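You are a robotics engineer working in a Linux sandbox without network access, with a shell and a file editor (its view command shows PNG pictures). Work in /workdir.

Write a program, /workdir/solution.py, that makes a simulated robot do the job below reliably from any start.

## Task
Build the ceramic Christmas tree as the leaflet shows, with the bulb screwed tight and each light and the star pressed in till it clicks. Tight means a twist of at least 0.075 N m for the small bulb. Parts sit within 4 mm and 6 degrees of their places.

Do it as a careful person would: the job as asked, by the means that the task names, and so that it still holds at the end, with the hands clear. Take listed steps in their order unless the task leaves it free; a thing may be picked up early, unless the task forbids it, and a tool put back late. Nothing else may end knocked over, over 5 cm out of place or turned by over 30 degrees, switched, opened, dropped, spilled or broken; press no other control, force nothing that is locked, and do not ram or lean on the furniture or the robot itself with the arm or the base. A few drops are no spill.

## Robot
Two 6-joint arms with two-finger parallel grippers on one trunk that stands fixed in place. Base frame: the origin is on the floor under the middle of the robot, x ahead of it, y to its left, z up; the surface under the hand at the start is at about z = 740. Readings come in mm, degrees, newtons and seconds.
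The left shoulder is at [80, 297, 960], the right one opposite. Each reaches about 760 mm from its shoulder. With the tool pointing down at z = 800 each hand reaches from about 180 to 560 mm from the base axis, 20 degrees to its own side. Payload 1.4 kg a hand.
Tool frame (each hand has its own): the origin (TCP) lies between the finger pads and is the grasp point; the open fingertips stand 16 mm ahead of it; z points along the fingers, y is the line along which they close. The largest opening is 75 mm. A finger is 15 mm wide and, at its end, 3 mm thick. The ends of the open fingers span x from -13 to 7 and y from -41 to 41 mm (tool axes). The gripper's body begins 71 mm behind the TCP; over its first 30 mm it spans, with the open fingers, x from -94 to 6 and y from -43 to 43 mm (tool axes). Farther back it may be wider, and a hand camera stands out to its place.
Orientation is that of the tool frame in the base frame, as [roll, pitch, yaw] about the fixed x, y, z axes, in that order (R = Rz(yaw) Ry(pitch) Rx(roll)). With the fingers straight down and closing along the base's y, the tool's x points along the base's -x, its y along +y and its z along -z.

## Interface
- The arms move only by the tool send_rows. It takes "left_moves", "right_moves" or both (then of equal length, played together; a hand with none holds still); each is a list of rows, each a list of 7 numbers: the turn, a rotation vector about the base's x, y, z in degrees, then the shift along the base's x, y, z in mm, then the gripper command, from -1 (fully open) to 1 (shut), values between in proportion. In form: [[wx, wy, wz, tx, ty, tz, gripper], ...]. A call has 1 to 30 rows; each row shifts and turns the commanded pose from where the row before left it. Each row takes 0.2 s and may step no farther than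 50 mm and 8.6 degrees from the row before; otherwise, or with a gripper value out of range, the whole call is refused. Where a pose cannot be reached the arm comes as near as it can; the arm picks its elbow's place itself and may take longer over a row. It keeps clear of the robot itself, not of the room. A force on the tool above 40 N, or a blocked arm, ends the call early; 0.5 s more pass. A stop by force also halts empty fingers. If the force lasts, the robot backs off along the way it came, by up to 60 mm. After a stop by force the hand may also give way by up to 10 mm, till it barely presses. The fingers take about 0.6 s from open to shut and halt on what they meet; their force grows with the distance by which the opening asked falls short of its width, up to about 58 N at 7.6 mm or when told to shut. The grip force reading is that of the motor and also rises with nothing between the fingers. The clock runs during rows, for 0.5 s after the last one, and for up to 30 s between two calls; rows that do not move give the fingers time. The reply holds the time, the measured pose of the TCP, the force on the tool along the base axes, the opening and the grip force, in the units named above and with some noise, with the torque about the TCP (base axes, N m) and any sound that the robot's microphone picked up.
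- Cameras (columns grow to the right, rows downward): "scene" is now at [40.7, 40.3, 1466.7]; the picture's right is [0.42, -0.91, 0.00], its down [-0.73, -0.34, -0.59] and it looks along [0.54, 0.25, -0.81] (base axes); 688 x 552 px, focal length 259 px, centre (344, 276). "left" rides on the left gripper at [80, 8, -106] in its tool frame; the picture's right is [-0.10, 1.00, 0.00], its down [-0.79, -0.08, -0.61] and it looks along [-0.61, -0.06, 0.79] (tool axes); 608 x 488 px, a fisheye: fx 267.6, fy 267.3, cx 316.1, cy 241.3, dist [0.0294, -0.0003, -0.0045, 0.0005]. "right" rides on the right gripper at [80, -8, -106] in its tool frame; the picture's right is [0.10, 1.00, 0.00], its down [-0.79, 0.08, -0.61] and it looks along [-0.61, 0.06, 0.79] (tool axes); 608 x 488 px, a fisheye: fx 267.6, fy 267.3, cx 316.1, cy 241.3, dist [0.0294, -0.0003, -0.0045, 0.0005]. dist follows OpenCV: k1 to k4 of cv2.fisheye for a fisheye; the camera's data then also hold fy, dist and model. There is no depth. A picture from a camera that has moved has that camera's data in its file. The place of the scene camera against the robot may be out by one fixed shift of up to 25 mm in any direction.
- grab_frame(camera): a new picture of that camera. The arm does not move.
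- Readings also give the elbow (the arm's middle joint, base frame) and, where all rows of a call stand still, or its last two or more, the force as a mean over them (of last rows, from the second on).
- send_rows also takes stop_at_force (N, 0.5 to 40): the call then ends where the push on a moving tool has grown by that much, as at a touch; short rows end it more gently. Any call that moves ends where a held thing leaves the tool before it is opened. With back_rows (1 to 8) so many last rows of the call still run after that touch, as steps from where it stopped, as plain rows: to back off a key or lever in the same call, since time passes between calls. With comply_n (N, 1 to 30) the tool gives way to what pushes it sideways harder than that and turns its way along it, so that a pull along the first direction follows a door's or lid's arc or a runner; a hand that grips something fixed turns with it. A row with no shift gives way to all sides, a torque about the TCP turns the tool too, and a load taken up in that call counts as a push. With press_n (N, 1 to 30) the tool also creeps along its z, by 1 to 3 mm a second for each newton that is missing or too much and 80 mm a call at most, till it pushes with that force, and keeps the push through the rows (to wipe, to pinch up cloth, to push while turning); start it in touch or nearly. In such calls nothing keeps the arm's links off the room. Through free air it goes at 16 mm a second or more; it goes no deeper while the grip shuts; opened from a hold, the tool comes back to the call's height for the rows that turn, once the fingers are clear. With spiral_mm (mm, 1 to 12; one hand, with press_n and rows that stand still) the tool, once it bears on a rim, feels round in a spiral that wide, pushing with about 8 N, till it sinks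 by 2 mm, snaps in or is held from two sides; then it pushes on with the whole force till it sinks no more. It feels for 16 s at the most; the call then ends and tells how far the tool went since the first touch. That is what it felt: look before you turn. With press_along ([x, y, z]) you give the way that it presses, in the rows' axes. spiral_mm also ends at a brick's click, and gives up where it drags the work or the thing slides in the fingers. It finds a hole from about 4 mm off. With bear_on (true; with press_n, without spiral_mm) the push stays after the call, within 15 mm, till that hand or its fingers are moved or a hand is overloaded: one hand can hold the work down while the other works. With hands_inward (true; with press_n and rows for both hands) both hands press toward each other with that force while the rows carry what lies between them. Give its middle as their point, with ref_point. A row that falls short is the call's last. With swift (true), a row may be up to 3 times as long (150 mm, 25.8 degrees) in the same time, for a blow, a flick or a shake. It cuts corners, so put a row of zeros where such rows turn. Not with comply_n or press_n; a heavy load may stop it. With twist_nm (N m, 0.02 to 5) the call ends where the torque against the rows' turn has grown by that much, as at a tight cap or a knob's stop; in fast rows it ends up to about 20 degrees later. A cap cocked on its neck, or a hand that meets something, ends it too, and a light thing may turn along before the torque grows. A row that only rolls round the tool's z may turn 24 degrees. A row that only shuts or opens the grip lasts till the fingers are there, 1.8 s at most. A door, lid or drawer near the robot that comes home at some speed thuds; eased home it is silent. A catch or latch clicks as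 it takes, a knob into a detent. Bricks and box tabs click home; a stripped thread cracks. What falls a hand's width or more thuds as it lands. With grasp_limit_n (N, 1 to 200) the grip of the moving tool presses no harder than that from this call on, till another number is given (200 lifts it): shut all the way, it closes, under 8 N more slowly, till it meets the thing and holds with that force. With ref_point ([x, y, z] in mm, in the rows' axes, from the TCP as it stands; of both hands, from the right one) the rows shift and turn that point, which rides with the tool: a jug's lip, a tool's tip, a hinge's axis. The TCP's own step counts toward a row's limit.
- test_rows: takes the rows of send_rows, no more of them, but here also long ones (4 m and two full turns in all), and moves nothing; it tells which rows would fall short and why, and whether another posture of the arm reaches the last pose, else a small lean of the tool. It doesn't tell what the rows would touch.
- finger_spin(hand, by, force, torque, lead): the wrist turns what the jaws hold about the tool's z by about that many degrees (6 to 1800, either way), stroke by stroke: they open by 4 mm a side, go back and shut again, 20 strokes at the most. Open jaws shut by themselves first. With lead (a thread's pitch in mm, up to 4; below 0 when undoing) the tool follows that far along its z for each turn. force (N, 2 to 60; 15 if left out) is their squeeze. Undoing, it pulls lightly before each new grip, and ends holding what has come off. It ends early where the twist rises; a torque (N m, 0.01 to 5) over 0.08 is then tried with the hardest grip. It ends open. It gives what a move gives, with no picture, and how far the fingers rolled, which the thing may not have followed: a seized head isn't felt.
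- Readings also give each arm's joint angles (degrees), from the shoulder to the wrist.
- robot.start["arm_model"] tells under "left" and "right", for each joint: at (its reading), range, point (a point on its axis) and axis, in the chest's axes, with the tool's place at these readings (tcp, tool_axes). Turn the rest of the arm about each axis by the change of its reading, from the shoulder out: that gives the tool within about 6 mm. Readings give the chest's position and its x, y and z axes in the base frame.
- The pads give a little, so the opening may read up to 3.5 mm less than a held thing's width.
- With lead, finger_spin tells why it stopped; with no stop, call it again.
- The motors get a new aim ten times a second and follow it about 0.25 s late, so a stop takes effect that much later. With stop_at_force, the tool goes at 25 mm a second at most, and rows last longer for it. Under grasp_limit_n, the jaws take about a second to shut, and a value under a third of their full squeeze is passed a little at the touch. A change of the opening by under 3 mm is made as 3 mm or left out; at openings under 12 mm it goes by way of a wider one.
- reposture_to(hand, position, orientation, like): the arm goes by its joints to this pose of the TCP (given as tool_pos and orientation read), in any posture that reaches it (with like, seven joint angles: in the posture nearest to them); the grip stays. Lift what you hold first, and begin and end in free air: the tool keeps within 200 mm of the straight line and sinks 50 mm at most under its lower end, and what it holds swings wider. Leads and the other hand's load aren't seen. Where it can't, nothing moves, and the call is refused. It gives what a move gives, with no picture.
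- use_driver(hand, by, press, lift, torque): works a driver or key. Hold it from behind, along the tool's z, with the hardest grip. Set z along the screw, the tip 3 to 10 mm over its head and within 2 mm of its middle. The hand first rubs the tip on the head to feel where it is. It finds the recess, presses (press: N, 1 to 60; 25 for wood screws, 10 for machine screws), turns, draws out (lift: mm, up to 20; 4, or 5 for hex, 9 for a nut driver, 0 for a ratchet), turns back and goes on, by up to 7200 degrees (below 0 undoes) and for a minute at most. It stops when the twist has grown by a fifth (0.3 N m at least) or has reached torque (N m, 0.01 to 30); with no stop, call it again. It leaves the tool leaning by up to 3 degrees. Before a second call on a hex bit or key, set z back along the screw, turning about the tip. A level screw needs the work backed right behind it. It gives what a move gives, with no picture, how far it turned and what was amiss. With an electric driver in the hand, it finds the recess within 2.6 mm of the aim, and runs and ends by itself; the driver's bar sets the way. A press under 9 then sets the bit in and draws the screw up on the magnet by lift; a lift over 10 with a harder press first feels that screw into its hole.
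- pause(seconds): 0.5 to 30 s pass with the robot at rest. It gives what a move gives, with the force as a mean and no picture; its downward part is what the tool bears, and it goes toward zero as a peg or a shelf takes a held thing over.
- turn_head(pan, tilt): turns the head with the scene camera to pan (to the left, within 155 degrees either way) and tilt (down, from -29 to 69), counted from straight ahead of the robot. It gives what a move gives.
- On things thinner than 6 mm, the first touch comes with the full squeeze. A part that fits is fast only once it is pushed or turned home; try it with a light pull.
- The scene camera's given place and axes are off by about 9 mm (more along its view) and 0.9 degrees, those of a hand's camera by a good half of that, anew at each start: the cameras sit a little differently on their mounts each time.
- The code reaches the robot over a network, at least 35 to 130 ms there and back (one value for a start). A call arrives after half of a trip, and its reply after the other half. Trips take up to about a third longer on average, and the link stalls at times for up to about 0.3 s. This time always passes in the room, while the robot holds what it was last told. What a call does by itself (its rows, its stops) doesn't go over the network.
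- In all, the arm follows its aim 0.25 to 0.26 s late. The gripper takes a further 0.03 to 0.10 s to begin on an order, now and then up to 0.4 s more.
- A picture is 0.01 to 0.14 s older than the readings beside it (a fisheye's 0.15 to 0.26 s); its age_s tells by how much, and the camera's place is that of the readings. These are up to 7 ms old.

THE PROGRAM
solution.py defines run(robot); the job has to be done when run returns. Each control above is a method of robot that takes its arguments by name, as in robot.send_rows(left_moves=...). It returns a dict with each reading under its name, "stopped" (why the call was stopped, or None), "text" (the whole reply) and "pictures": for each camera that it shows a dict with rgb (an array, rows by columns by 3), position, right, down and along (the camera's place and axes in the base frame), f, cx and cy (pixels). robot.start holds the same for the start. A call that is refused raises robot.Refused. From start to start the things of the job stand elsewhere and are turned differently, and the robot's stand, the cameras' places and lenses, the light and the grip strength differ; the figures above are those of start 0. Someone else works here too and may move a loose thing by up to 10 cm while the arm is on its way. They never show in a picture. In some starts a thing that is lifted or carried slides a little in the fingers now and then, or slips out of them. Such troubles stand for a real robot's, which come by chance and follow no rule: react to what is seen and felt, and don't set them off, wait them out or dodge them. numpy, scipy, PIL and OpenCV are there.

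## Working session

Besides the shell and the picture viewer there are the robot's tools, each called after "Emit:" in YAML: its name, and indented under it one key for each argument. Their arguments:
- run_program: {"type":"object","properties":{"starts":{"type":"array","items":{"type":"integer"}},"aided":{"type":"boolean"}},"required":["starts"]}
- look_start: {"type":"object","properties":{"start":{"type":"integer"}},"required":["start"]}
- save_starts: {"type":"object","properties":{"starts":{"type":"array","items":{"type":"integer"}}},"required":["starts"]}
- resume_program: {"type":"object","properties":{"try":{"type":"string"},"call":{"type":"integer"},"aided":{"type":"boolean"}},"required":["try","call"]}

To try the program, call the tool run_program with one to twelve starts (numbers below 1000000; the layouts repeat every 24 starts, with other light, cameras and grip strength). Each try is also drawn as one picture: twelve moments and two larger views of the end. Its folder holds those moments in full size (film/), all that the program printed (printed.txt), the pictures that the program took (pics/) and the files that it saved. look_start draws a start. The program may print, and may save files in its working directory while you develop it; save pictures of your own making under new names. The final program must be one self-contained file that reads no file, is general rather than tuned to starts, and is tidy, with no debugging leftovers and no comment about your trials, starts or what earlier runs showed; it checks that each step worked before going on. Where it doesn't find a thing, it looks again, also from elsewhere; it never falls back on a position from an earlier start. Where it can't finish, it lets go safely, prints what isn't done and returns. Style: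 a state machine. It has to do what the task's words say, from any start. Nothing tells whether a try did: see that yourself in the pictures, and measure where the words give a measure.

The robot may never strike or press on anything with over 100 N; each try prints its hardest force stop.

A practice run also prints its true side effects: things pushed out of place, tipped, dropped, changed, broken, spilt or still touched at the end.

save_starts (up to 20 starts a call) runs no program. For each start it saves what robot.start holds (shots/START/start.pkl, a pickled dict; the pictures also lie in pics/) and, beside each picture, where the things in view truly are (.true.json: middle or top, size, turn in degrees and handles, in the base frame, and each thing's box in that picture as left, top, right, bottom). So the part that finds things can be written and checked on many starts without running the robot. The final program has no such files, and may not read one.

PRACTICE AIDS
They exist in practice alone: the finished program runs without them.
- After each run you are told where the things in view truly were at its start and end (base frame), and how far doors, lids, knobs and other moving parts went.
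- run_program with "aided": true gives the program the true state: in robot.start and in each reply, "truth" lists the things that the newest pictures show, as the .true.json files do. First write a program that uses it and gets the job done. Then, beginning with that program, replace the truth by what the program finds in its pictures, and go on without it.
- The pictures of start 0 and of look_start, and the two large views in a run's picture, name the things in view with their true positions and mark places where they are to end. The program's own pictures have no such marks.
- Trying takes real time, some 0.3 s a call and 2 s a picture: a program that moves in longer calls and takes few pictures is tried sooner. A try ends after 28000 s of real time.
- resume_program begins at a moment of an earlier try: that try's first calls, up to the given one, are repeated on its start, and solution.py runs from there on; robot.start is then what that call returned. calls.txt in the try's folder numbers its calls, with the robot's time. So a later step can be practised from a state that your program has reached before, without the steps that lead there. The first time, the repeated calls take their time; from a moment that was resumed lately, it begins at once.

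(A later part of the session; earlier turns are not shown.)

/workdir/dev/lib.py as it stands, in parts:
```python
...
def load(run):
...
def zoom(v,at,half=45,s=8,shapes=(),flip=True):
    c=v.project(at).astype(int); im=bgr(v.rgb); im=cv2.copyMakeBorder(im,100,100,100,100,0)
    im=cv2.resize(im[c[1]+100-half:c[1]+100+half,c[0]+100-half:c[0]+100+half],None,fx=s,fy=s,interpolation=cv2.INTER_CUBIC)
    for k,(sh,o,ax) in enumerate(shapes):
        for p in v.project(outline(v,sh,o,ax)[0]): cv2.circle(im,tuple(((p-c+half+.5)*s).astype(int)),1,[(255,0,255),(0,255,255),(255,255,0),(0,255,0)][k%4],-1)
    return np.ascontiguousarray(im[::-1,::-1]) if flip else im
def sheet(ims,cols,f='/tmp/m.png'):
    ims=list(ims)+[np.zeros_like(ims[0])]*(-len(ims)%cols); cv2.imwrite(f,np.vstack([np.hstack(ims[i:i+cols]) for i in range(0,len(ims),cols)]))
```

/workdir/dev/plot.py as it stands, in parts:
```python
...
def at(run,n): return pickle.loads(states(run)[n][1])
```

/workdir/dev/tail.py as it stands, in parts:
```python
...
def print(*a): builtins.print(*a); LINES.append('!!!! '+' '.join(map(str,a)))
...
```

Emit:
run_program:
  starts: [145,146,147,148,150,152,157,158,159,161,164,166]
  aided: true

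```text
start 145: the program ran to its end; ended at 2670 s after 1406 calls; force stops 2, the hardest at 40 N; side effects: none; picture: runs/045_start145/film.png
truly, at the start (base frame, mm): tree base middle [463.0, 249.0, 763.0], turned -85.0 degrees; large tree tier middle [575.0, 447.0, 776.0], turned -7.0 degrees; middle tree tier middle [379.0, 657.0, 773.0], turned -32.0 degrees; small tree tier middle [622.0, 638.0, 781.0], turned 41.0 degrees; small bulb middle [328.0, 140.0, 751.0], turned 146.0 degrees; red peg light middle [334.0, 205.0, 746.0], turned -5.0 degrees; red peg light middle [586.0, 240.0, 746.0], turned -103.0 degrees; red peg light middle [292.0, 2.0, 746.0], turned 59.0 degrees; red peg light middle [356.0, 27.0, 746.0], turned -178.0 degrees; red peg light middle [526.0, 130.0, 746.0], turned -3.0 degrees; red peg light middle [454.0, 136.0, 746.0], turned 101.0 degrees; yellow peg light middle [288.0, 375.0, 746.0], turned 110.0 degrees; yellow peg light middle [608.0, 168.0, 746.0], turned 75.0 degrees; yellow peg light middle [393.0, -211.0, 746.0], turned 61.0 degrees; yellow peg light middle [600.0, -24.0, 746.0], turned -87.0 degrees; yellow peg light middle [395.0, -110.0, 768.0], turned 85.0 degrees
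truly, at the end (base frame, mm): tree base middle [455.0, 201.0, 763.0], turned -109.0 degrees; large tree tier middle [455.0, 201.0, 811.0], turned -8.0 degrees; middle tree tier middle [457.0, 196.0, 866.0], turned -56.0 degrees; small tree tier middle [453.0, 202.0, 926.0], turned 51.0 degrees; red peg light middle [400.0, 131.0, 808.0], turned -79.0 degrees; red peg light middle [509.0, 270.0, 808.0], turned 66.0 degrees; red peg light middle [368.0, 213.0, 808.0], turned 171.0 degrees; red peg light middle [542.0, 188.0, 808.0], turned 84.0 degrees; red peg light middle [422.0, 282.0, 808.0], turned 141.0 degrees; red peg light middle [488.0, 119.0, 808.0], turned -113.0 degrees; yellow peg light middle [392.0, 223.0, 866.0], turned 139.0 degrees; yellow peg light middle [491.0, 146.0, 866.0], turned -105.0 degrees; yellow peg light middle [517.0, 219.0, 866.0], turned 48.0 degrees; yellow peg light middle [413.0, 148.0, 866.0], turned -111.0 degrees; yellow peg light middle [456.0, 267.0, 866.0], turned 102.0 degrees; blue peg light middle [418.0, 230.0, 918.0], turned 114.0 degrees
light: the red light and its place are not seen well enough
light: the right arm was stopped: stopped in row 6 (right hand): the held thing left the tool; the commanded pose is now the measured one
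light: the left arm was stopped: stopped in row 1 (left hand): the force on the tool passed its limit at 40 N (the readings are from after the stop); the commanded pose is now the measured one
light: the left arm was stopped: stopped in row 1 (left hand): the force on the tool passed its limit at 40 N (the readings are from after the stop); the commanded pose is now the measured one
light: the right arm was stopped: stopped in row 7 (right hand): the held thing left the tool; the commanded pose is now the measured one
light: the right arm was stopped: stopped in row 7 (right hand): the held thing left the tool; the commanded pose is now the measured one
light: the yellow light and its place are not seen well enough
star: the star and its place are not seen well enough
star: no loose star is to be seen
star: no loose star is to be seen
star: no loose star is to be seen
star: no loose star is to be seen
1406 end recover real 5068 {'send_rows': (1018, 4135), 'grab_frame': (353, 590), 'reposture_to': (29, 24), 'finger_spin': (6, 133)}

start 146: the program ran to its end; ended at 2621 s after 1311 calls; force stops 0; side effects: none; picture: runs/045_start146/film.png
truly, at the start (base frame, mm): tree base middle [592.0, 217.0, 763.0], turned -156.0 degrees; large tree tier middle [564.0, 472.0, 776.0], turned -49.0 degrees; middle tree tier middle [376.0, 618.0, 773.0], turned -38.0 degrees; small tree tier middle [687.0, 726.0, 781.0], turned 121.0 degrees; small bulb middle [301.0, -50.0, 751.0], turned -175.0 degrees; red peg light middle [629.0, -30.0, 746.0], turned -96.0 degrees; red peg light middle [424.0, 300.0, 746.0], turned -32.0 degrees; red peg light middle [376.0, 213.0, 746.0], turned 4.0 degrees; red peg light middle [319.0, -118.0, 746.0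], turned -177.0 degrees; red peg light middle [358.0, -179.0, 746.0], turned -8.0 degrees; red peg light middle [453.0, -232.0, 746.0], turned 10.0 degrees; yellow peg light middle [345.0, 29.0, 746.0], turned -100.0 degrees; yellow peg light middle [448.0, 198.0, 746.0], turned 9.0 degrees; yellow peg light middle [309.0, 227.0, 746.0], turned 36.0 degrees; yellow peg light middle [640.0, 42.0, 746.0], turned 60.0 degrees; yellow peg light middle [580.0, -83.0, 746.0], turned 45.0 degrees
truly, at the end (base frame, mm): tree base middle [465.0, 192.0, 763.0], turned 174.0 degrees; large tree tier middle [465.0, 192.0, 811.0], turned -9.0 degrees; middle tree tier middle [468.0, 188.0, 866.0], turned -57.0 degrees; small tree tier middle [464.0, 194.0, 926.0], turned 141.0 degrees; red peg light middle [521.0, 260.0, 808.0], turned 63.0 degrees; red peg light middle [378.0, 206.0, 808.0], turned -163.0 degrees; red peg light middle [496.0, 110.0, 808.0], turned -47.0 degrees; red peg light middle [434.0, 274.0, 808.0], turned 102.0 degrees; red peg light middle [552.0, 178.0, 808.0], turned -6.0 degrees; red peg light middle [409.0, 124.0, 808.0], turned -124.0 degrees; yellow peg light middle [468.0, 259.0, 866.0], turned 18.0 degrees; yellow peg light middle [501.0, 138.0, 866.0], turned -76.0 degrees; yellow peg light middle [423.0, 142.0, 866.0], turned -155.0 degrees; yellow peg light middle [403.0, 217.0, 866.0], turned -60.0 degrees; yellow peg light middle [528.0, 210.0, 866.0], turned 29.0 degrees; blue peg light middle [493.0, 229.0, 918.0], turned 99.0 degrees
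stack: the left arm was stopped: stopped in row 6 (left hand): the held thing left the tool; the commanded pose is now the measured one
stack: the left arm was stopped: stopped in row 6 (left hand): the held thing left the tool; the commanded pose is now the measured one
light: the right arm was stopped: out of reach
recover: the right arm was stopped: out of reach
light: the right arm was stopped: stopped in row 11 (right hand): the held thing left the tool; the commanded pose is now the measured one
light: the right arm was stopped: stopped in row 14 (right hand): the held thing left the tool; the commanded pose is now the measured one
light: the left arm was stopped: out of reach
recover: the left arm was stopped: out of reach
star: the star and its place are not seen well enough
recover: the right arm was stopped: stopped in row 16 (right hand): the held thing left the tool; the commanded pose is now the measured one
star: no loose star is to be seen
star: no loose star is to be seen
star: no loose star is to be seen
1311 end recover real 4820 {'send_rows': (972, 3964), 'grab_frame': (308, 542), 'reposture_to': (25, 21), 'finger_spin': (6, 126)}

start 147: the program ran to its end; ended at 2232 s after 1192 calls; force stops 0; side effects: none; picture: runs/045_start147/film.png
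truly, at the start (base frame, mm): tree base middle [482.0, 148.0, 763.0], turned -90.0 degrees; large tree tier middle [556.0, 368.0, 776.0], turned -36.0 degrees; middle tree tier middle [456.0, 617.0, 773.0], turned 48.0 degrees; small tree tier middle [670.0, 590.0, 781.0], turned -5.0 degrees; small bulb middle [293.0, -102.0, 751.0], turned 130.0 degrees; red peg light middle [324.0, -165.0, 746.0], turned 97.0 degrees; red peg light middle [592.0, 162.0, 746.0], turned -100.0 degrees; red peg light middle [352.0, 141.0, 746.0], turned -6.0 degrees; red peg light middle [563.0, 12.0, 746.0], turned 156.0 degrees; red peg light middle [559.0, -198.0, 746.0], turned 75.0 degrees; red peg light middle [631.0, -110.0, 746.0], turned 64.0 degrees; yellow peg light middle [408.0, -285.0, 746.0], turned -52.0 degrees; yellow peg light middle [656.0, 70.0, 746.0], turned -40.0 degrees; yellow peg light middle [610.0, -293.0, 746.0], turned -124.0 degrees; yellow peg light middle [290.0, -12.0, 746.0], turned -51.0 degrees; blue peg light middle [337.0, 76.0, 746.0], turned -83.0 degrees
truly, at the end (base frame, mm): tree base middle [482.0, 147.0, 763.0], turned -91.0 degrees; large tree tier middle [483.0, 147.0, 811.0], turned -23.0 degrees; middle tree tier middle [484.0, 153.0, 866.0], turned 72.0 degrees; small tree tier middle [481.0, 148.0, 926.0], turned 37.0 degrees; red peg light middle [553.0, 200.0, 808.0], turned 38.0 degrees; red peg light middle [564.0, 113.0, 808.0], turned -14.0 degrees; red peg light middle [413.0, 93.0, 808.0], turned -133.0 degrees; red peg light middle [494.0, 60.0, 808.0], turned -38.0 degrees; red peg light middle [471.0, 234.0, 808.0], turned 139.0 degrees; red peg light middle [402.0, 181.0, 808.0], turned 143.0 degrees; yellow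 peg light middle [428.0, 186.0, 866.0], turned 147.0 degrees; yellow peg light middle [502.0, 84.0, 866.0], turned -7.0 degrees; yellow peg light middle [502.0, 210.0, 866.0], turned 72.0 degrees; yellow peg light middle [428.0, 109.0, 866.0], turned -145.0 degrees; yellow peg light middle [548.0, 147.0, 866.0], turned -2.0 degrees; blue peg light middle [517.0, 175.0, 918.0], turned -27.0 degrees
light: the red light does not find its way in
light: the yellow light is not where it was
light: the yellow light lies otherwise than was thought
light: the yellow light lies otherwise than was thought
inspect: a pose lies out of the right arm's reach
inspect: a pose lies out of the right arm's reach
inspect: a pose lies out of the right arm's reach
inspect: a pose lies out of the right arm's reach
inspect: a pose lies out of the right arm's reach
1192 end recover real 4082 {'send_rows': (848, 3284), 'grab_frame': (319, 522), 'reposture_to': (19, 12), 'finger_spin': (6, 121)}

start 148: the program ran to its end; ended at 730 s after 337 calls; force stops 0; side effects: none; picture: runs/045_start148/film.png
truly, at the start (base frame, mm): tree base middle [491.0, 341.0, 763.0], turned 29.0 degrees; large tree tier middle [476.0, 560.0, 776.0], turned 5.0 degrees; middle tree tier middle [326.0, 769.0, 773.0], turned 96.0 degrees; small tree tier middle [525.0, 795.0, 781.0], turned 155.0 degrees; small bulb middle [302.0, -168.0, 751.0], turned -118.0 degrees; red peg light middle [385.0, -159.0, 746.0], turned 95.0 degrees; red peg light middle [320.0, -118.0, 746.0], turned -116.0 degrees; red peg light middle [534.0, 70.0, 746.0], turned -166.0 degrees; red peg light middle [250.0, -110.0, 746.0], turned 126.0 degrees; red peg light middle [471.0, 147.0, 746.0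], turned 121.0 degrees; red peg light middle [238.0, 77.0, 746.0], turned -58.0 degrees; yellow peg light middle [267.0, 27.0, 746.0], turned -27.0 degrees; yellow peg light middle [338.0, 189.0, 746.0], turned -166.0 degrees; yellow peg light middle [516.0, -136.0, 746.0], turned 45.0 degrees; yellow peg light middle [597.0, 152.0, 746.0], turned -142.0 degrees; yellow peg light middle [438.0, -132.0, 746.0], turned 10.0 degrees
truly, at the end (base frame, mm): tree base middle [431.0, 239.0, 763.0], turned -16.0 degrees; large tree tier middle [476.0, 560.0, 776.0], turned 5.0 degrees; middle tree tier middle [326.0, 769.0, 773.0], turned 96.0 degrees; small bulb middle [431.0, 239.0, 802.0], turned -142.0 degrees; red peg light middle [385.0, -159.0, 746.0], turned 95.0 degrees; red peg light middle [320.0, -118.0, 746.0], turned -116.0 degrees; red peg light middle [534.0, 70.0, 746.0], turned -166.0 degrees; red peg light middle [250.0, -110.0, 746.0], turned 126.0 degrees; red peg light middle [355.0, 5.0, 765.0], turned 66.0 degrees; red peg light middle [238.0, 77.0, 746.0], turned -58.0 degrees; yellow peg light middle [267.0, 27.0, 746.0], turned -27.0 degrees; yellow peg light middle [353.0, -43.0, 765.0], turned -139.0 degrees; yellow peg light middle [516.0, -136.0, 746.0], turned 45.0 degrees; yellow peg light middle [597.0, 152.0, 746.0], turned -142.0 degrees; yellow peg light middle [438.0, -132.0, 746.0], turned 10.0 degrees; blue peg light middle [266.0, -38.0, 746.0], turned 158.0 degrees
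plan: there is no place for the tree that both arms reach
plan: there is no place for the tree that both arms reach
plan: there is no place for the tree that both arms reach
plan: there is no place for the tree that both arms reach
plan: there is no place for the tree that both arms reach
 337 end recover real 891 {'send_rows': (220, 485), 'grab_frame': (96, 166), 'reposture_to': (15, 10), 'finger_spin': (6, 110)}

start 150: the program ran to its end; ended at 2444 s after 1246 calls; force stops 1, the hardest at 40 N; side effects: none; picture: runs/045_start150/film.png
truly, at the start (base frame, mm): tree base middle [500.0, 250.0, 763.0], turned -90.0 degrees; large tree tier middle [498.0, 471.0, 776.0], turned -23.0 degrees; middle tree tier middle [396.0, 727.0, 773.0], turned -141.0 degrees; small tree tier middle [577.0, 694.0, 781.0], turned 176.0 degrees; small bulb middle [445.0, 116.0, 751.0], turned -151.0 degrees; red peg light middle [476.0, -241.0, 746.0], turned 26.0 degrees; red peg light middle [299.0, -54.0, 746.0], turned 66.0 degrees; red peg light middle [619.0, 271.0, 746.0], turned 161.0 degrees; red peg light middle [520.0, 125.0, 746.0], turned -113.0 degrees; red peg light middle [310.0, 102.0, 746.0], turned 64.0 degrees; red peg light middle [444.0, -29.0, 768.0], turned -112.0 degrees; yellow peg light middle [351.0, 323.0, 746.0], turned -83.0 degrees; yellow peg light middle [290.0, 212.0, 746.0], turned -112.0 degrees; yellow peg light middle [323.0, 15.0, 746.0], turned -86.0 degrees; yellow peg light middle [593.0, -73.0, 746.0], turned -65.0 degrees; yellow peg light middle [342.0, 232.0, 746.0], turned 168.0 degrees
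truly, at the end (base frame, mm): tree base middle [495.0, 192.0, 763.0], turned -176.0 degrees; large tree tier middle [496.0, 193.0, 811.0], turned -11.0 degrees; middle tree tier middle [491.0, 187.0, 866.0], turned -129.0 degrees; small tree tier middle [494.0, 193.0, 926.0], turned -130.0 degrees; red peg light middle [467.0, 276.0, 808.0], turned 49.0 degrees; red peg light middle [409.0, 210.0, 808.0], turned 159.0 degrees; red peg light middle [554.0, 259.0, 808.0], turned 82.0 degrees; yellow peg light middle [433.0, 216.0, 866.0], turned 39.0 degrees; yellow peg light middle [558.0, 209.0, 866.0], turned 38.0 degrees; yellow peg light middle [453.0, 141.0, 866.0], turned -150.0 degrees; yellow peg light middle [531.0, 137.0, 866.0], turned -65.0 degrees; yellow peg light middle [498.0, 258.0, 866.0], turned 102.0 degrees; blue peg light middle [523.0, 227.0, 918.0], turned -11.0 degrees; blue peg light middle [465.0, 158.0, 918.0], turned -151.0 degrees; blue peg light middle [460.0, 222.0, 918.0], turned 171.0 degrees; blue peg light middle [528.0, 164.0, 918.0], turned -122.0 degrees
shift: the base is not where it was
stack: the left arm was stopped: stopped in row 1 (left hand): the force on the tool passed its limit at 40 N (the readings are from after the stop); the commanded pose is now the measured one
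light: the yellow light does not find its way in
light: the yellow light and its place are not seen well enough
star: the star lies otherwise than was thought
star: a pose lies out of the right arm's reach
star: no loose star is to be seen
star: no loose star is to be seen
star: no loose star is to be seen
1246 end recover real 4883 {'send_rows': (907, 4017), 'grab_frame': (312, 547), 'reposture_to': (21, 16), 'finger_spin': (6, 144)}

start 152: the program ran to its end; ended at 2199 s after 1126 calls; force stops 0; side effects: none; picture: runs/045_start152/film.png
truly, at the start (base frame, mm): tree base middle [572.0, 138.0, 763.0], turned 90.0 degrees; large tree tier middle [474.0, 408.0, 776.0], turned -29.0 degrees; middle tree tier middle [385.0, 588.0, 773.0], turned -44.0 degrees; small tree tier middle [729.0, 563.0, 781.0], turned 101.0 degrees; small bulb middle [309.0, -131.0, 751.0], turned -109.0 degrees; red peg light middle [414.0, 240.0, 746.0], turned -54.0 degrees; red peg light middle [299.0, -252.0, 746.0], turned -78.0 degrees; red peg light middle [341.0, -185.0, 746.0], turned 131.0 degrees; red peg light middle [609.0, -104.0, 746.0], turned -163.0 degrees; red peg light middle [289.0, 126.0, 746.0], turned 79.0 degrees; red peg light middle [286.0, -43.0, 746.0], turned 136.0 degrees; yellow peg light middle [452.0, 124.0, 746.0], turned -1.0 degrees; yellow peg light middle [291.0, 77.0, 746.0], turned 174.0 degrees; yellow peg light middle [345.0, 222.0, 746.0], turned 54.0 degrees; yellow peg light middle [599.0, -17.0, 746.0], turned 90.0 degrees; yellow peg light middle [384.0, 163.0, 746.0], turned 15.0 degrees
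truly, at the end (base frame, mm): tree base middle [486.0, 175.0, 763.0], turned 88.0 degrees; large tree tier middle [485.0, 175.0, 811.0], turned -22.0 degrees; middle tree tier middle [486.0, 169.0, 866.0], turned -71.0 degrees; small tree tier middle [483.0, 176.0, 926.0], turned 128.0 degrees; red peg light middle [555.0, 229.0, 808.0], turned 41.0 degrees; blue peg light middle [511.0, 140.0, 918.0], turned 14.0 degrees; blue peg light middle [448.0, 148.0, 918.0], turned -99.0 degrees; blue peg light middle [519.0, 203.0, 918.0], turned 45.0 degrees; blue peg light middle [456.0, 211.0, 918.0], turned 116.0 degrees; star middle [414.0, -115.0, 775.0], turned 112.0 degrees
light: the red light is not well in the fingers
star: the star is not where it was
star: the star and its place are not seen well enough
star: no loose star is to be seen
star: no loose star is to be seen
star: no loose star is to be seen
1126 end recover real 3973 {'send_rows': (828, 3247), 'grab_frame': (275, 455), 'reposture_to': (17, 13), 'finger_spin': (6, 122)}

start 157: the program ran to its end; ended at 408 s after 184 calls; force stops 0; side effects: none; picture: runs/045_start157/film.png
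truly, at the start (base frame, mm): tree base middle [516.0, 288.0, 763.0], turned -88.0 degrees; large tree tier middle [584.0, 467.0, 776.0], turned 179.0 degrees; middle tree tier middle [357.0, 680.0, 773.0], turned 14.0 degrees; small tree tier middle [543.0, 719.0, 781.0], turned 118.0 degrees; small bulb middle [516.0, 140.0, 751.0], turned -178.0 degrees; red peg light middle [319.0, 179.0, 746.0], turned 126.0 degrees; red peg light middle [377.0, 172.0, 746.0], turned 98.0 degrees; red peg light middle [623.0, 152.0, 746.0], turned -98.0 degrees; red peg light middle [626.0, 67.0, 746.0], turned 10.0 degrees; red peg light middle [376.0, 121.0, 746.0], turned -169.0 degrees; red peg light middle [316.0, -74.0, 746.0], turned 16.0 degrees; yellow peg light middle [617.0, -190.0, 746.0], turned 168.0 degrees; yellow peg light middle [360.0, -195.0, 746.0], turned 117.0 degrees; yellow peg light middle [427.0, 173.0, 746.0], turned 53.0 degrees; yellow peg light middle [649.0, -142.0, 746.0], turned -41.0 degrees; yellow peg light middle [556.0, -166.0, 746.0], turned -97.0 degrees
truly, at the end (base frame, mm): tree base middle [516.0, 288.0, 763.0], turned -88.0 degrees; large tree tier middle [584.0, 467.0, 776.0], turned 179.0 degrees; middle tree tier middle [357.0, 680.0, 773.0], turned 14.0 degrees; small tree tier middle [543.0, 719.0, 781.0], turned 118.0 degrees; small bulb middle [516.0, 140.0, 751.0], turned -178.0 degrees; red peg light middle [319.0, 179.0, 746.0], turned 126.0 degrees; red peg light middle [405.0, 40.0, 765.0], turned -136.0 degrees; red peg light middle [449.0, -91.0, 765.0], turned 12.0 degrees; red peg light middle [626.0, 67.0, 746.0], turned 10.0 degrees; red peg light middle [376.0, 121.0, 746.0], turned -169.0 degrees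; red peg light middle [316.0, -74.0, 746.0], turned 16.0 degrees; yellow peg light middle [617.0, -190.0, 746.0], turned 168.0 degrees; yellow peg light middle [360.0, -195.0, 746.0], turned 117.0 degrees; yellow peg light middle [406.0, -45.0, 765.0], turned -143.0 degrees; yellow peg light middle [649.0, -142.0, 746.0], turned -41.0 degrees; yellow peg light middle [556.0, -166.0, 746.0], turned -97.0 degrees
clear: the blue light is not well in the fingers
clear: the blue light lies otherwise than was thought
clear: the blue light lies otherwise than was thought
clear: the blue light lies otherwise than was thought
clear: the blue light lies farther off than was thought
 184 end choose real 523 {'send_rows': (127, 327), 'grab_frame': (55, 103), 'reposture_to': (2, 1)}

start 158: the program ran to its end; ended at 1464 s after 697 calls; force stops 0; side effects: none; picture: runs/045_start158/film.png
truly, at the start (base frame, mm): tree base middle [437.0, 229.0, 763.0], turned 20.0 degrees; large tree tier middle [530.0, 476.0, 776.0], turned -22.0 degrees; middle tree tier middle [434.0, 659.0, 773.0], turned -49.0 degrees; small tree tier middle [666.0, 704.0, 781.0], turned -97.0 degrees; small bulb middle [307.0, -158.0, 751.0], turned -149.0 degrees; red peg light middle [659.0, 168.0, 746.0], turned 131.0 degrees; red peg light middle [517.0, -186.0, 746.0], turned -64.0 degrees; red peg light middle [590.0, 210.0, 746.0], turned -107.0 degrees; red peg light middle [574.0, 114.0, 746.0], turned 46.0 degrees; red peg light middle [437.0, 103.0, 746.0], turned -49.0 degrees; red peg light middle [636.0, 52.0, 746.0], turned 146.0 degrees; yellow peg light middle [656.0, 109.0, 746.0], turned -60.0 degrees; yellow peg light middle [303.0, 38.0, 746.0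], turned 31.0 degrees; yellow peg light middle [336.0, -11.0, 746.0], turned -177.0 degrees; yellow peg light middle [318.0, -91.0, 746.0], turned 107.0 degrees; yellow peg light middle [700.0, 40.0, 746.0], turned 31.0 degrees
truly, at the end (base frame, mm): tree base middle [439.0, 231.0, 763.0], turned 16.0 degrees; large tree tier middle [438.0, 231.0, 811.0], turned -5.0 degrees; middle tree tier middle [442.0, 233.0, 866.0], turned 20.0 degrees; small tree tier middle [666.0, 704.0, 781.0], turned -97.0 degrees; red peg light middle [388.0, 158.0, 808.0], turned -117.0 degrees; red peg light middle [476.0, 151.0, 808.0], turned -68.0 degrees; red peg light middle [400.0, 310.0, 808.0], turned 125.0 degrees; red peg light middle [525.0, 224.0, 808.0], turned 38.0 degrees; red peg light middle [350.0, 238.0, 808.0], turned 162.0 degrees; yellow peg light middle [656.0, 109.0, 746.0], turned -60.0 degrees; yellow peg light middle [373.0, 250.0, 866.0], turned -176.0 degrees; yellow peg light middle [399.0, 176.0, 866.0], turned -60.0 degrees; yellow peg light middle [499.0, 253.0, 866.0], turned 17.0 degrees; yellow peg light middle [435.0, 297.0, 866.0], turned -85.0 degrees; blue peg light middle [601.0, -46.0, 746.0], turned -114.0 degrees; blue peg light middle [362.0, -203.0, 746.0], turned -33.0 degrees
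clear: the yellow light lies otherwise than was thought
clear: the yellow light lies otherwise than was thought
light: the right arm was stopped: stopped in row 15 (right hand): the held thing left the tool; the commanded pose is now the measured one
light: the left arm was stopped: out of reach
recover: the right arm was stopped: out of reach
recover: the right arm was stopped: out of reach
recover: the right arm was stopped: out of reach
recover: the right arm was stopped: out of reach
 697 end recover real 2353 {'send_rows': (526, 1850), 'grab_frame': (156, 272), 'reposture_to': (9, 6), 'finger_spin': (6, 113)}

start 159: the program ran to its end; ended at 344 s after 154 calls; force stops 0; side effects: none; picture: runs/045_start159/film.png
truly, at the start (base frame, mm): tree base middle [550.0, 150.0, 763.0], turned -90.0 degrees; large tree tier middle [485.0, 375.0, 776.0], turned -17.0 degrees; middle tree tier middle [485.0, 569.0, 773.0], turned -25.0 degrees; small tree tier middle [658.0, 647.0, 781.0], turned 81.0 degrees; small bulb middle [355.0, -217.0, 751.0], turned 104.0 degrees; red peg light middle [739.0, -26.0, 746.0], turned 85.0 degrees; red peg light middle [590.0, -288.0, 746.0], turned 175.0 degrees; red peg light middle [395.0, -38.0, 746.0], turned 140.0 degrees; red peg light middle [465.0, -286.0, 746.0], turned -30.0 degrees; red peg light middle [371.0, -172.0, 746.0], turned -169.0 degrees; red peg light middle [401.0, 163.0, 746.0], turned -178.0 degrees; yellow peg light middle [400.0, 224.0, 746.0], turned -127.0 degrees; yellow peg light middle [346.0, -277.0, 746.0], turned -126.0 degrees; yellow peg light middle [428.0, 117.0, 746.0], turned 13.0 degrees; yellow peg light middle [378.0, 55.0, 746.0], turned 14.0 degrees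; yellow peg light middle [674.0, 5.0, 746.0], turned 52.0 degrees
truly, at the end (base frame, mm): tree base middle [550.0, 150.0, 763.0], turned -90.0 degrees; large tree tier middle [485.0, 375.0, 776.0], turned -17.0 degrees; middle tree tier middle [485.0, 569.0, 773.0], turned -25.0 degrees; small tree tier middle [658.0, 647.0, 781.0], turned 81.0 degrees; small bulb middle [355.0, -217.0, 751.0], turned 104.0 degrees; red peg light middle [729.0, -28.0, 746.0], turned 180.0 degrees; red peg light middle [395.0, -38.0, 746.0], turned 140.0 degrees; red peg light middle [371.0, -172.0, 746.0], turned -169.0 degrees; red peg light middle [357.0, 118.0, 746.0], turned 57.0 degrees; yellow peg light middle [400.0, 224.0, 746.0], turned -127.0 degrees; yellow peg light middle [346.0, -277.0, 746.0], turned -126.0 degrees; yellow peg light middle [358.0, -111.0, 746.0], turned 34.0 degrees; yellow peg light middle [378.0, 55.0, 746.0], turned 14.0 degrees; yellow peg light middle [659.0, 16.0, 746.0], turned 143.0 degrees; blue peg light middle [700.0, 145.0, 746.0], turned -178.0 degrees; blue peg light middle [454.0, -194.0, 765.0], turned 16.0 degrees
clear: the yellow light lies otherwise than was thought
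clear: the red light lies otherwise than was thought
clear: the red light lies otherwise than was thought
clear: the red light lies otherwise than was thought
clear: the red light lies otherwise than was thought
 154 end choose real 462 {'send_rows': (110, 268), 'grab_frame': (44, 86)}

start 161: the program ran to its end; ended at 694 s after 295 calls; force stops 4, the hardest at 56 N; side effects: tree red4 is still touched; picture: runs/045_start161/film.png
truly, at the start (base frame, mm): tree base middle [480.0, 290.0, 763.0], turned -81.0 degrees; large tree tier middle [454.0, 522.0, 776.0], turned 8.0 degrees; middle tree tier middle [405.0, 735.0, 773.0], turned -117.0 degrees; small tree tier middle [657.0, 721.0, 781.0], turned -4.0 degrees; small bulb middle [283.0, -55.0, 751.0], turned 159.0 degrees; red peg light middle [615.0, 63.0, 746.0], turned 6.0 degrees; red peg light middle [460.0, -133.0, 746.0], turned 15.0 degrees; red peg light middle [665.0, 279.0, 746.0], turned -144.0 degrees; red peg light middle [302.0, 125.0, 746.0], turned 41.0 degrees; red peg light middle [660.0, -82.0, 746.0], turned 84.0 degrees; red peg light middle [353.0, 98.0, 746.0], turned 73.0 degrees; yellow peg light middle [302.0, 207.0, 746.0], turned -28.0 degrees; yellow peg light middle [314.0, 30.0, 746.0], turned -116.0 degrees; yellow peg light middle [587.0, 175.0, 746.0], turned 7.0 degrees; yellow peg light middle [676.0, 178.0, 746.0], turned 46.0 degrees; yellow peg light middle [593.0, -18.0, 746.0], turned -114.0 degrees
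truly, at the end (base frame, mm): tree base middle [432.0, 232.0, 763.0], turned -108.0 degrees; large tree tier middle [433.0, 231.0, 811.0], turned -64.0 degrees; red peg light middle [615.0, 63.0, 746.0], turned 6.0 degrees; red peg light middle [383.0, 158.0, 808.0], turned -131.0 degrees; red peg light middle [665.0, 279.0, 746.0], turned -144.0 degrees; red peg light middle [302.0, 125.0, 746.0], turned 41.0 degrees; red peg light middle [292.0, -34.0, 818.0], turned 35.0 degrees; red peg light middle [353.0, 98.0, 746.0], turned 73.0 degrees; yellow peg light middle [302.0, 207.0, 746.0], turned -28.0 degrees; yellow peg light middle [314.0, 30.0, 746.0], turned -116.0 degrees; yellow peg light middle [453.0, -41.0, 765.0], turned 34.0 degrees; yellow peg light middle [676.0, 178.0, 746.0], turned 46.0 degrees; yellow peg light middle [593.0, -18.0, 746.0], turned -114.0 degrees; blue peg light middle [405.0, 48.0, 765.0], turned -120.0 degrees; blue peg light middle [404.0, -41.0, 765.0], turned -143.0 degrees; blue peg light middle [518.0, -179.0, 746.0], turned -60.0 degrees
light: the right arm was stopped: stopped in row 24 (right hand): the force on the tool passed its limit at 46 N (the readings are from after the stop) (hand on the robot's body); the commanded pose is now the measured one
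recover: the right arm was stopped: stopped in row 3 (right hand): the force on the tool passed its limit at 50 N (the readings are from after the stop) (hand on the robot's body); the commanded pose is now the measured one
recover: the right arm was stopped: stopped in row 3 (right hand): the force on the tool passed its limit at 54 N (the readings are from after the stop) (hand on the robot's body); the commanded pose is now the measured one
recover: the right arm was stopped: out of reach
recover: the right arm was stopped: stopped in row 3 (right hand): the force on the tool passed its limit at 56 N (the readings are from after the stop) (hand on the robot's body); the commanded pose is now the measured one
 295 end recover real 830 {'send_rows': (217, 506), 'grab_frame': (65, 117), 'reposture_to': (7, 4), 'finger_spin': (6, 107)}

start 164: the program ran to its end; ended at 905 s after 437 calls; force stops 0; side effects: none; picture: runs/045_start164/film.png
truly, at the start (base frame, mm): tree base middle [450.0, 200.0, 763.0], turned -90.0 degrees; large tree tier middle [403.0, 412.0, 776.0], turned 108.0 degrees; middle tree tier middle [293.0, 669.0, 773.0], turned 177.0 degrees; small tree tier middle [462.0, 624.0, 781.0], turned 83.0 degrees; small bulb middle [651.0, -60.0, 751.0], turned -146.0 degrees; red peg light middle [534.0, -157.0, 746.0], turned -62.0 degrees; red peg light middle [263.0, -10.0, 746.0], turned 16.0 degrees; red peg light middle [409.0, -288.0, 746.0], turned -35.0 degrees; red peg light middle [288.0, -79.0, 746.0], turned -175.0 degrees; red peg light middle [531.0, 33.0, 746.0], turned 153.0 degrees; red peg light middle [304.0, -23.0, 746.0], turned 65.0 degrees; yellow peg light middle [364.0, -225.0, 746.0],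 turned 57.0 degrees; yellow peg light middle [316.0, 221.0, 746.0], turned 34.0 degrees; yellow peg light middle [263.0, 63.0, 746.0], turned -168.0 degrees; yellow peg light middle [244.0, 152.0, 746.0], turned 91.0 degrees; yellow peg light middle [412.0, 72.0, 746.0], turned -2.0 degrees
truly, at the end (base frame, mm): tree base middle [461.0, 202.0, 763.0], turned -101.0 degrees; large tree tier middle [461.0, 203.0, 811.0], turned -69.0 degrees; middle tree tier middle [293.0, 669.0, 773.0], turned 177.0 degrees; small tree tier middle [462.0, 624.0, 781.0], turned 83.0 degrees; small bulb middle [461.0, 202.0, 802.0], turned -145.0 degrees; red peg light middle [406.0, 134.0, 808.0], turned -13.0 degrees; red peg light middle [263.0, -10.0, 746.0], turned 16.0 degrees; red peg light middle [429.0, 285.0, 808.0], turned 104.0 degrees; red peg light middle [288.0, -79.0, 746.0], turned -175.0 degrees; red peg light middle [374.0, 216.0, 808.0], turned 169.0 degrees; red peg light middle [304.0, -21.0, 746.0], turned 153.0 degrees; yellow peg light middle [364.0, -225.0, 746.0], turned 57.0 degrees; yellow peg light middle [316.0, 221.0, 746.0], turned 34.0 degrees; yellow peg light middle [263.0, 63.0, 746.0], turned -168.0 degrees; yellow peg light middle [244.0, 152.0, 746.0], turned 91.0 degrees; yellow peg light middle [412.0, 72.0, 746.0], turned -2.0 degrees
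light: the red light lies otherwise than was thought
light: the right arm was stopped: out of reach
light: the right arm was stopped: out of reach
light: the right arm was stopped: out of reach
light: the right arm was stopped: out of reach
light: the right arm was stopped: out of reach
 437 end recover real 1191 {'send_rows': (293, 742), 'grab_frame': (123, 212), 'reposture_to': (15, 10), 'finger_spin': (6, 112)}

start 166: the program ran to its end; ended at 368 s after 179 calls; force stops 0; side effects: none; picture: runs/045_start166/film.png
truly, at the start (base frame, mm): tree base middle [546.0, 315.0, 763.0], turned 83.0 degrees; large tree tier middle [609.0, 516.0, 776.0], turned 5.0 degrees; middle tree tier middle [457.0, 784.0, 773.0], turned 93.0 degrees; small tree tier middle [628.0, 776.0, 781.0], turned -35.0 degrees; small bulb middle [461.0, 170.0, 751.0], turned -153.0 degrees; red peg light middle [434.0, 281.0, 746.0], turned -111.0 degrees; red peg light middle [705.0, 81.0, 746.0], turned 52.0 degrees; red peg light middle [475.0, -132.0, 746.0], turned -163.0 degrees; red peg light middle [394.0, 383.0, 746.0], turned 78.0 degrees; red peg light middle [568.0, 173.0, 746.0], turned 80.0 degrees; red peg light middle [351.0, 196.0, 746.0], turned 42.0 degrees; yellow peg light middle [461.0, 424.0, 746.0], turned 4.0 degrees; yellow peg light middle [413.0, 186.0, 746.0], turned 2.0 degrees; yellow peg light middle [612.0, 171.0, 746.0], turned 138.0 degrees; yellow peg light middle [345.0, 312.0, 746.0], turned -72.0 degrees; yellow peg light middle [525.0, 75.0, 768.0], turned -120.0 degrees
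truly, at the end (base frame, mm): tree base middle [546.0, 315.0, 763.0], turned 83.0 degrees; large tree tier middle [609.0, 516.0, 776.0], turned 5.0 degrees; middle tree tier middle [457.0, 784.0, 773.0], turned 93.0 degrees; small tree tier middle [628.0, 776.0, 781.0], turned -35.0 degrees; small bulb middle [346.0, -101.0, 751.0], turned -146.0 degrees; red peg light middle [457.0, 51.0, 765.0], turned 27.0 degrees; red peg light middle [705.0, 81.0, 746.0], turned 52.0 degrees; red peg light middle [475.0, -132.0, 746.0], turned -163.0 degrees; red peg light middle [394.0, 383.0, 746.0], turned 78.0 degrees; red peg light middle [568.0, 173.0, 746.0], turned 80.0 degrees; red peg light middle [352.0, 32.0, 746.0], turned -131.0 degrees; yellow peg light middle [461.0, 424.0, 746.0], turned 4.0 degrees; yellow peg light middle [457.0, -37.0, 765.0], turned 34.0 degrees; yellow peg light middle [612.0, 171.0, 746.0], turned 138.0 degrees; yellow peg light middle [355.0, 78.0, 746.0], turned 52.0 degrees; yellow peg light middle [525.0, 75.0, 768.0], turned -120.0 degrees
clear: the red light is not where it was
clear: the red light lies otherwise than was thought
clear: the red light lies farther off than was thought
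clear: the red light lies otherwise than was thought
clear: the red light lies farther off than was thought
 179 end choose real 451 {'send_rows': (126, 268), 'grab_frame': (51, 96), 'reposture_to': (2, 1)}
```

```bash
cd /workdir/runs
for s in 145 147 150 152; do echo "=== $s"; awk '/== star/{f=1} f' 045_start$s/log.txt | head -32 | cut -c1-260; done
```

```text
=== 145
1267 == star t 2448.8 real 4709
1267  take star [526.1  40.6 783.9] right 86 55 40
1268   jaws r 50 -> 49.7 (0 N) F [-0.3 -0.2 -1.8]
1270   again star True [530.8  48.6 783.9] d [4.7 7.9 0. ] yaw 86.7 0.9 []
1271   jaws r 40 -> 39.6 (0 N) F [-0.2 -0.2 -0.4]
1272   descend r at [530.3  40.4 789.6] err [ 1.1 -0.6  0.2] F [-0.2  0.5  0.4]
1273   jaws r 0 -> 7.6 (53 N) F [-0.2 -1.4  2.6]
1274   lift r gap 7.6 F [-0.4 -0.5 -0.5]
1275   jaws l 75 -> 74.9 (0 N) F [-1.3 -0.2 -0.9]
1279   offset miss [ -4.5  -4.9 -12.3] mouth [456.1 208.7 965.8]  g [ 2.3 -0.7  1.8] 0.67 | g [-1.2 -2.5  1.5] 0.56 | y [-0.   0.4  1.1] 0.82 | y [ 4.1  5.9 -1.8] 0.81
1280   descend r at [ 446.1  194.9 1014.2] err [-2.3 -0.2 -0. ] F [1.7 2.4 1. ]
1282   offset miss [ 1.8  1.2 -2. ] mouth [453.8 210.7 966.7]  g [-2.3  2.   0.9] 0.63 | g [-2.5 -2.6 -1.1] 0.62 | y [-0.1 -0.2 -0.8] 0.89 | y [ 5.4  6.6 -0.6] 0.82
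1283   descend r at [ 443.3  195.9 1016.1] err [-0.2  0.1  0.8] F [2.1 2.8 0.4]
1285   offset FAILED ['g [-1.  -0.3 -2.5] 0.61', 'g [-3.7 -1.9 -5.3] 0.42', 'y [0.1 0.2 0.8] 0.86', 'y [ 4.1  5.2 -0.8] 0.70']
!!!! star: the star and its place are not seen well enough
1285 == recover t None real 4754
1286   lift r gap 7.6 F [-2.6 -3.  -2.5]
1288   descend r at [417.1 -77.2 776.1] err [-3.8  5.  14.5] F [ 3.3 -3.8 13.3]
1289   jaws r 40 -> 39.6 (0 N) F [ 0.8 -1.4  3.1]
1291   jaws l 75 -> 74.9 (0 N) F [-0.6 -0.5 -0.1]
1294   reset r [ 0.2 -0.1  0.3  0.1  0.7 -0. ]
1296   reset l [ 0.1  0.3 -0.2  0.4  0.5  0.3]
1296 == survey t 2496.8 real 4800
1318   again small tier True [451.7 204.1 959.8] d [-2.1 -5.4  2.8] yaw 50.8 -2.2 [([453.0, 202.0, 926.0], 51.0, 0, [885.0, 967.0])]
1318 == choose t 2532.9 real 4858
1318 == star t 2532.9 real 4858
!!!! star: no loose star is to be seen
1318 == recover t 2532.9 real 4858
1319   jaws r 75 -> 74.9 (0 N) F [ 0.9 -0.3  0.2]
1321   jaws l 75 -> 74.9 (0 N) F [ 0.9  0.  -0.4]
1324   reset r [ 0.  -0.  -0.1 -0.3 -0.3  0.5]
1326   reset l [-0.  -0.3  0.  -0.2 -0.1  0.5]
=== 147
1050 == star t 2000.2 real 3795
1050  take star [512.5 -80.9 783.9] right 88 55 40
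1051   jaws r 50 -> 49.6 (0 N) F [ 0.8  0.2 -0.7]
1053   again star True [516.1 -81.2 783.9] d [ 3.6 -0.3  0. ] yaw 88.9 0.9 []
1054   jaws r 40 -> 39.6 (0 N) F [0.6 1.  0.2]
1055   descend r at [515.9 -89.4 789.6] err [ 0.7  0.3 -0.4] F [0.1 0.  1.7]
1056   jaws r 0 -> 7.4 (55 N) F [-0.7 -0.8  1.7]
1057   lift r gap 7.4 F [ 0.8  1.2 -0.4]
1058   jaws l 75 -> 74.6 (0 N) F [ 0.2 -0.1 -0.3]
1062   offset miss [-5.6 -1.9 -8.2] mouth [485.5 142.8 966.3]  g [ 0.8 -0.2  1.2] 0.72 | g [-4.9 -2.3 -2.9] 0.46 | y [-0.6  0.3 -0.9] 0.78 | y [5.6 2.8 2.8] 0.83
1063   descend r at [ 473.7  132.7 1015. ] err [ 0.8  1.  -2.9] F [0.8 2.2 0.3]
1065   offset miss [ 0.4 -0.5 -5.2] mouth [484.8 142.  962.7]  g [-0.7 -0.8 -3.5] 0.65 | g [-5.3 -2.2 -3.8] 0.46 | y [-0.  -0.  -0.1] 0.78 | y [ 3.6  3.1 -1.7] 0.79
1066   drive r [  0.3  -0.4 -11.2] 3 at [478.3 136.4 957. ] F [1.7 1.9 1. ] []
1067   depth 6.4 ['g [0.4 0.3 2.1] 0.73']
1068    TEXT heard: snap
1068   drive r [  0.6  -0.2 -15.2] 16 at [473.4 133.5 945.7] F [ 1.7  3.1 15.3] []
1069   drive r [  0.6  -0.2 -15.2] 0 at [480.3 138.  958. ] F [-1.1 -1.7 -2.2] []
1070   jaws r 30 -> 30.4 (0 N) F [ 1.1  1.4 -0.1]
1071 == choose t 2032.8 real 3866
1071 == inspect t 2032.8 real 3866
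!!!! inspect: a pose lies out of the right arm's reach
1071 == recover t 2032.8 real 3866
1072   jaws r 75 -> 75.0 (0 N) F [-0.4 -0.6 -0.2]
1074   jaws l 75 -> 74.6 (0 N) F [0.7 0.3 0. ]
1078   reset r [ 0.  -0.4  0.3  0.1 -0.2 -0.3]
1080   reset l [ 0.2  0.1 -0.4  0.7  0.5  0.4]
1080 == survey t 2053.0 real 3880
1102   again small tier 0 [484.7 143.  958. ] d [0. 0. 0.] yaw 36.2 0.0 [([481.0, 148.0, 926.0], 37.0, 0, [885.0, 967.0])]
1102   again small tier 0 [484.7 143.  958. ] d [0. 0. 0.] yaw 36.2 0.0 [([481.0, 148.0, 926.0], 37.0, 0, [885.0, 967.0])]
1102   again small tier True [495.8 152.9 958.6] d [11.1  9.9  0.6] yaw 13.2 -23.0 [([481.0, 148.0, 926.0], 37.0, 0, [885.0, 967.0])]
1102 == choose t 2090.8 real 3925
1102 == inspect t 2090.8 real 3925
=== 150
1145 == star t 2270.5 real 4629
1145  take star [505.7  15.9 783.9] right 93 55 40
1146   jaws r 50 -> 50.3 (0 N) F [0.8 1.7 0.4]
1148   again star True [510.7  27.8 783.9] d [ 5.  11.8  0. ] yaw 95.1 2.5 []
!!!! star: the star lies otherwise than was thought
1148 == choose t None real 4635
1148 == star t None real 4635
1148  take star [510.7  27.8 783.9] right 95 55 40
1150   again star True [510.8  26.5 783.9] d [ 0.2 -1.3  0. ] yaw 96.8 1.7 []
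1151   jaws r 40 -> 40.3 (0 N) F [-2.9 -0.9  0.5]
1152   descend r at [511.8  18.4 789.6] err [-0.5 -0.2 -0.5] F [-0.3  0.7  0.7]
1153   jaws r 0 -> 7.4 (55 N) F [-1.6 -1.6  0.2]
1154   lift r gap 7.4 F [ 0.   0.1 -1.4]
!!!! star: a pose lies out of the right arm's reach
1154 == recover t 2283.0 real 4647
1155   lift r gap 7.4 F [ 0.6  0.  -1.1]
1158   descend r at [ 405.5 -114.3  776.1] err [-1.6  3.6  8.5] F [ 0.5 -3.5  9.6]
1159   jaws r 40 -> 39.6 (0 N) F [ 0.1 -1.7  2.4]
1161   jaws l 75 -> 74.7 (0 N) F [-0.6  0.2 -0.4]
1164   reset r [ 0.2  0.1 -0.3  0.3  0.7  0. ]
1166   reset l [ 0.1 -0.2  0.1 -0.2  0.4  0.4]
1166 == survey t 2312.2 real 4690
1188   again small tier True [487.6 175.7 953.1] d [  3.  -15.8  -2.3] yaw 52.0 2.1 [([494.0, 193.0, 926.0], -130.0, 0, [885.0, 967.0])]
1188 == choose t 2349.4 real 4743
1188 == star t 2349.4 real 4743
!!!! star: no loose star is to be seen
1188 == recover t 2349.4 real 4743
1189   jaws r 75 -> 74.4 (0 N) F [ 1.   0.  -1.6]
1191   jaws l 75 -> 74.7 (0 N) F [ 1.3 -0.6  0.7]
1194   reset r [ 0.1 -0.2  0.3 -0.6 -0.1  0.6]
1196   reset l [ 0.1  0.1 -0.1 -0.4  0.3  0.5]
1196 == survey t 2361.0 real 4756
=== 152
 993 == star t 1960.5 real 3674
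 993  take star [522.7 -18.9 783.9] right 91 55 40
 994   jaws r 50 -> 49.7 (0 N) F [ 0.8  1.6 -0.5]
 996   again star False [522.7 -18.9 783.9] d [0. 0. 0.] yaw 91.2 0.0 []
!!!! star: the star is not where it was
 996 == recover t None real 3681
 997   jaws r 75 -> 74.6 (0 N) F [ 0.8 -0.6  0.9]
 999   jaws l 75 -> 74.9 (0 N) F [-2.1  0.8 -1.2]
1002   reset r [ 0.1 -0.1  0.1 -0.1  0.7  0.8]
1004   reset l [-0.3  0.1 -0.1 -0.3  0.2  0.2]
1004 == survey t 1985.0 real 3697
1026   again small tier 0 [493.3 173.1 956.4] d [0. 0. 0.] yaw 37.6 0.0 [([483.0, 176.0, 926.0], 128.0, 0, [885.0, 967.0])]
1026   again small tier 0 [493.3 173.1 956.4] d [0. 0. 0.] yaw 37.6 0.0 [([483.0, 176.0, 926.0], 128.0, 0, [885.0, 967.0])]
1026   again small tier True [492.3 172.7 960. ] d [-0.9 -0.4  3.6] yaw 36.6 -1.0 [([483.0, 176.0, 926.0], 128.0, 0, [885.0, 967.0])]
1026 == choose t 2023.1 real 3749
1026 == star t 2023.1 real 3749
1026  take star [535.3 -15.1 783.9] right 91 55 40
1028   again star True [534.1 -14.2 783.9] d [-1.2  0.9  0. ] yaw 94.1 3.4 []
1029   jaws r 40 -> 39.6 (0 N) F [-3.1 -0.8  0.5]
1030   descend r at [534.7 -22.3 789.6] err [ 1.6 -0.9 -3.3] F [-1.   0.   0.3]
1031   jaws r 0 -> 7.5 (54 N) F [-2.5 -0.9  0.5]
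1032   lift r gap 7.5 F [ 0.5  0.8 -1.2]
1033   jaws l 75 -> 74.9 (0 N) F [0.4 0.3 1.1]
1037   offset FAILED ['g [ 1.6 -2.5 -1.3] 0.74', 'g [-3.  -1.4 -1.8] 0.34', 'y [-0.5  0.6  0.1] 0.84', 'y [ 1.   1.3 -1.7] 0.83']
!!!! star: the star and its place are not seen well enough
1037 == recover t None real 3785
1038   lift r gap 7.5 F [-1.1 -2.2 -0.1]
1040   descend r at [ 427.2 -137.   776.1] err [-1.6  5.1  9.7] F [ 0.9 -2.8 11.4]
1041   jaws r 40 -> 39.6 (0 N) F [ 0.3 -0.7  5.5]
1043   jaws l 75 -> 74.9 (0 N) F [ 0.1  0.4 -0.5]
1046   reset r [-0.  -0.2 -0.   0.5  0.5 -0.4]
1048   reset l [-0.1 -0.1  0.   0.2  0.4  0.5]
```

```bash
cd /workdir/dev; cat > t.py <<'E'
from plot import *
ims=[]
for st,n in ((145,1285),(147,1065),(152,1037)):
    b,V,S=load(f'045_start{st}')
    t=b.scene.tiers[2]
    for k in (n-1,n):
        v=V.at(k); ims.append(zoom(v,np.r_[t.foot[:2],967],half=55,s=4,flip=False))
b,V,S=load('045_start146'); t=b.scene.tiers[2]; e=[x['n'] for x in V.entries if x['state']=='star']; print(e)
for k in e[1:3]: ims.append(zoom(V.at(k),np.r_[t.foot[:2],967],half=55,s=4,flip=False))
sheet(ims,4)
E
python3 t.py; awk '/== star/{f=1} f' ../runs/045_start146/log.txt | head -22 | cut -c1-260
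```

```text
1206 == star t 2443.0 real 4561
1206  take star [521.8  27.  783.9] right 88 55 40
1207   jaws r 50 -> 50.3 (0 N) F [ 0.1  0.2 -0.5]
1209   again star True [526.2  36.6 783.9] d [4.4 9.6 0. ] yaw 88.8 0.7 []
1210   jaws r 40 -> 40.5 (0 N) F [-2.6 -1.1  1. ]
1211   descend r at [526.   28.4 789.6] err [ 0.7 -0.9 -0. ] F [0.2 0.8 0.8]
1212   jaws r 0 -> 7.5 (56 N) F [-1.9 -1.  -0.3]
1213   lift r gap 7.5 F [-0.3 -0.1 -1.3]
1214   jaws l 75 -> 74.8 (0 N) F [-2.2 -0.5 -1.2]
1218   offset miss [ -0.6  -2.5 -16.1] mouth [472.9 193.6 965.9]  g [1.4 0.1 2.1] 0.76 | g [-0.9 -2.2  2. ] 0.48 | y [-0.3  0.5  0.7] 0.88 | y [ 0.4  1.5 -2.3] 0.89
1219   descend r at [ 466.7  184.7 1012.6] err [-1.5  0.3 -1.3] F [2.6 2.3 0.7]
1221   offset FAILED ['g [-0.4 -0.8 -2.7] 0.65', 'g [-2.7 -1.9 -2.4] 0.38', 'y [-0.  -0.1 -0.4] 0.88', 'y [ 0.2  1.8 -3. ] 0.83']
!!!! star: the star and its place are not seen well enough
1221 == recover t None real 4597
1222   lift r gap 7.5 F [-1.6 -1.9 -0.9]
!!!! recover: the right arm was stopped: stopped in row 16 (right hand): the held thing left the tool; the commanded pose is now the measured one
1223 == recover t 2469.6 real 4608
1224   jaws r 30 -> 29.9 (0 N) F [0.5 0.7 0.5]
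1226   jaws l 75 -> 74.8 (0 N) F [ 0.5  0.5 -1.1]
1229   reset r [ 0.  -0.2  0.1  0.4  0.5 -0.4]
1231   reset l [-0.1 -0.4  0.2  0.3  0.2  0.1]
1231 == survey t 2486.2 real 4622Traceback (most recent call last):
  File "/workdir/dev/t.py", line 7, in <module>
    v=V.at(k); ims.append(zoom(v,np.r_[t.foot[:2],967],half=55,s=4,flip=False))
  File "/workdir/dev/lib.py", line 40, in at
    def at(s,n): return s[[e['n'] for e in L['views']].index(n)]
                          ~~~~~~~~~~~~~~~~~~~~~~~~~~~~~~~~~~^^^
ValueError: 1284 is not in list
```

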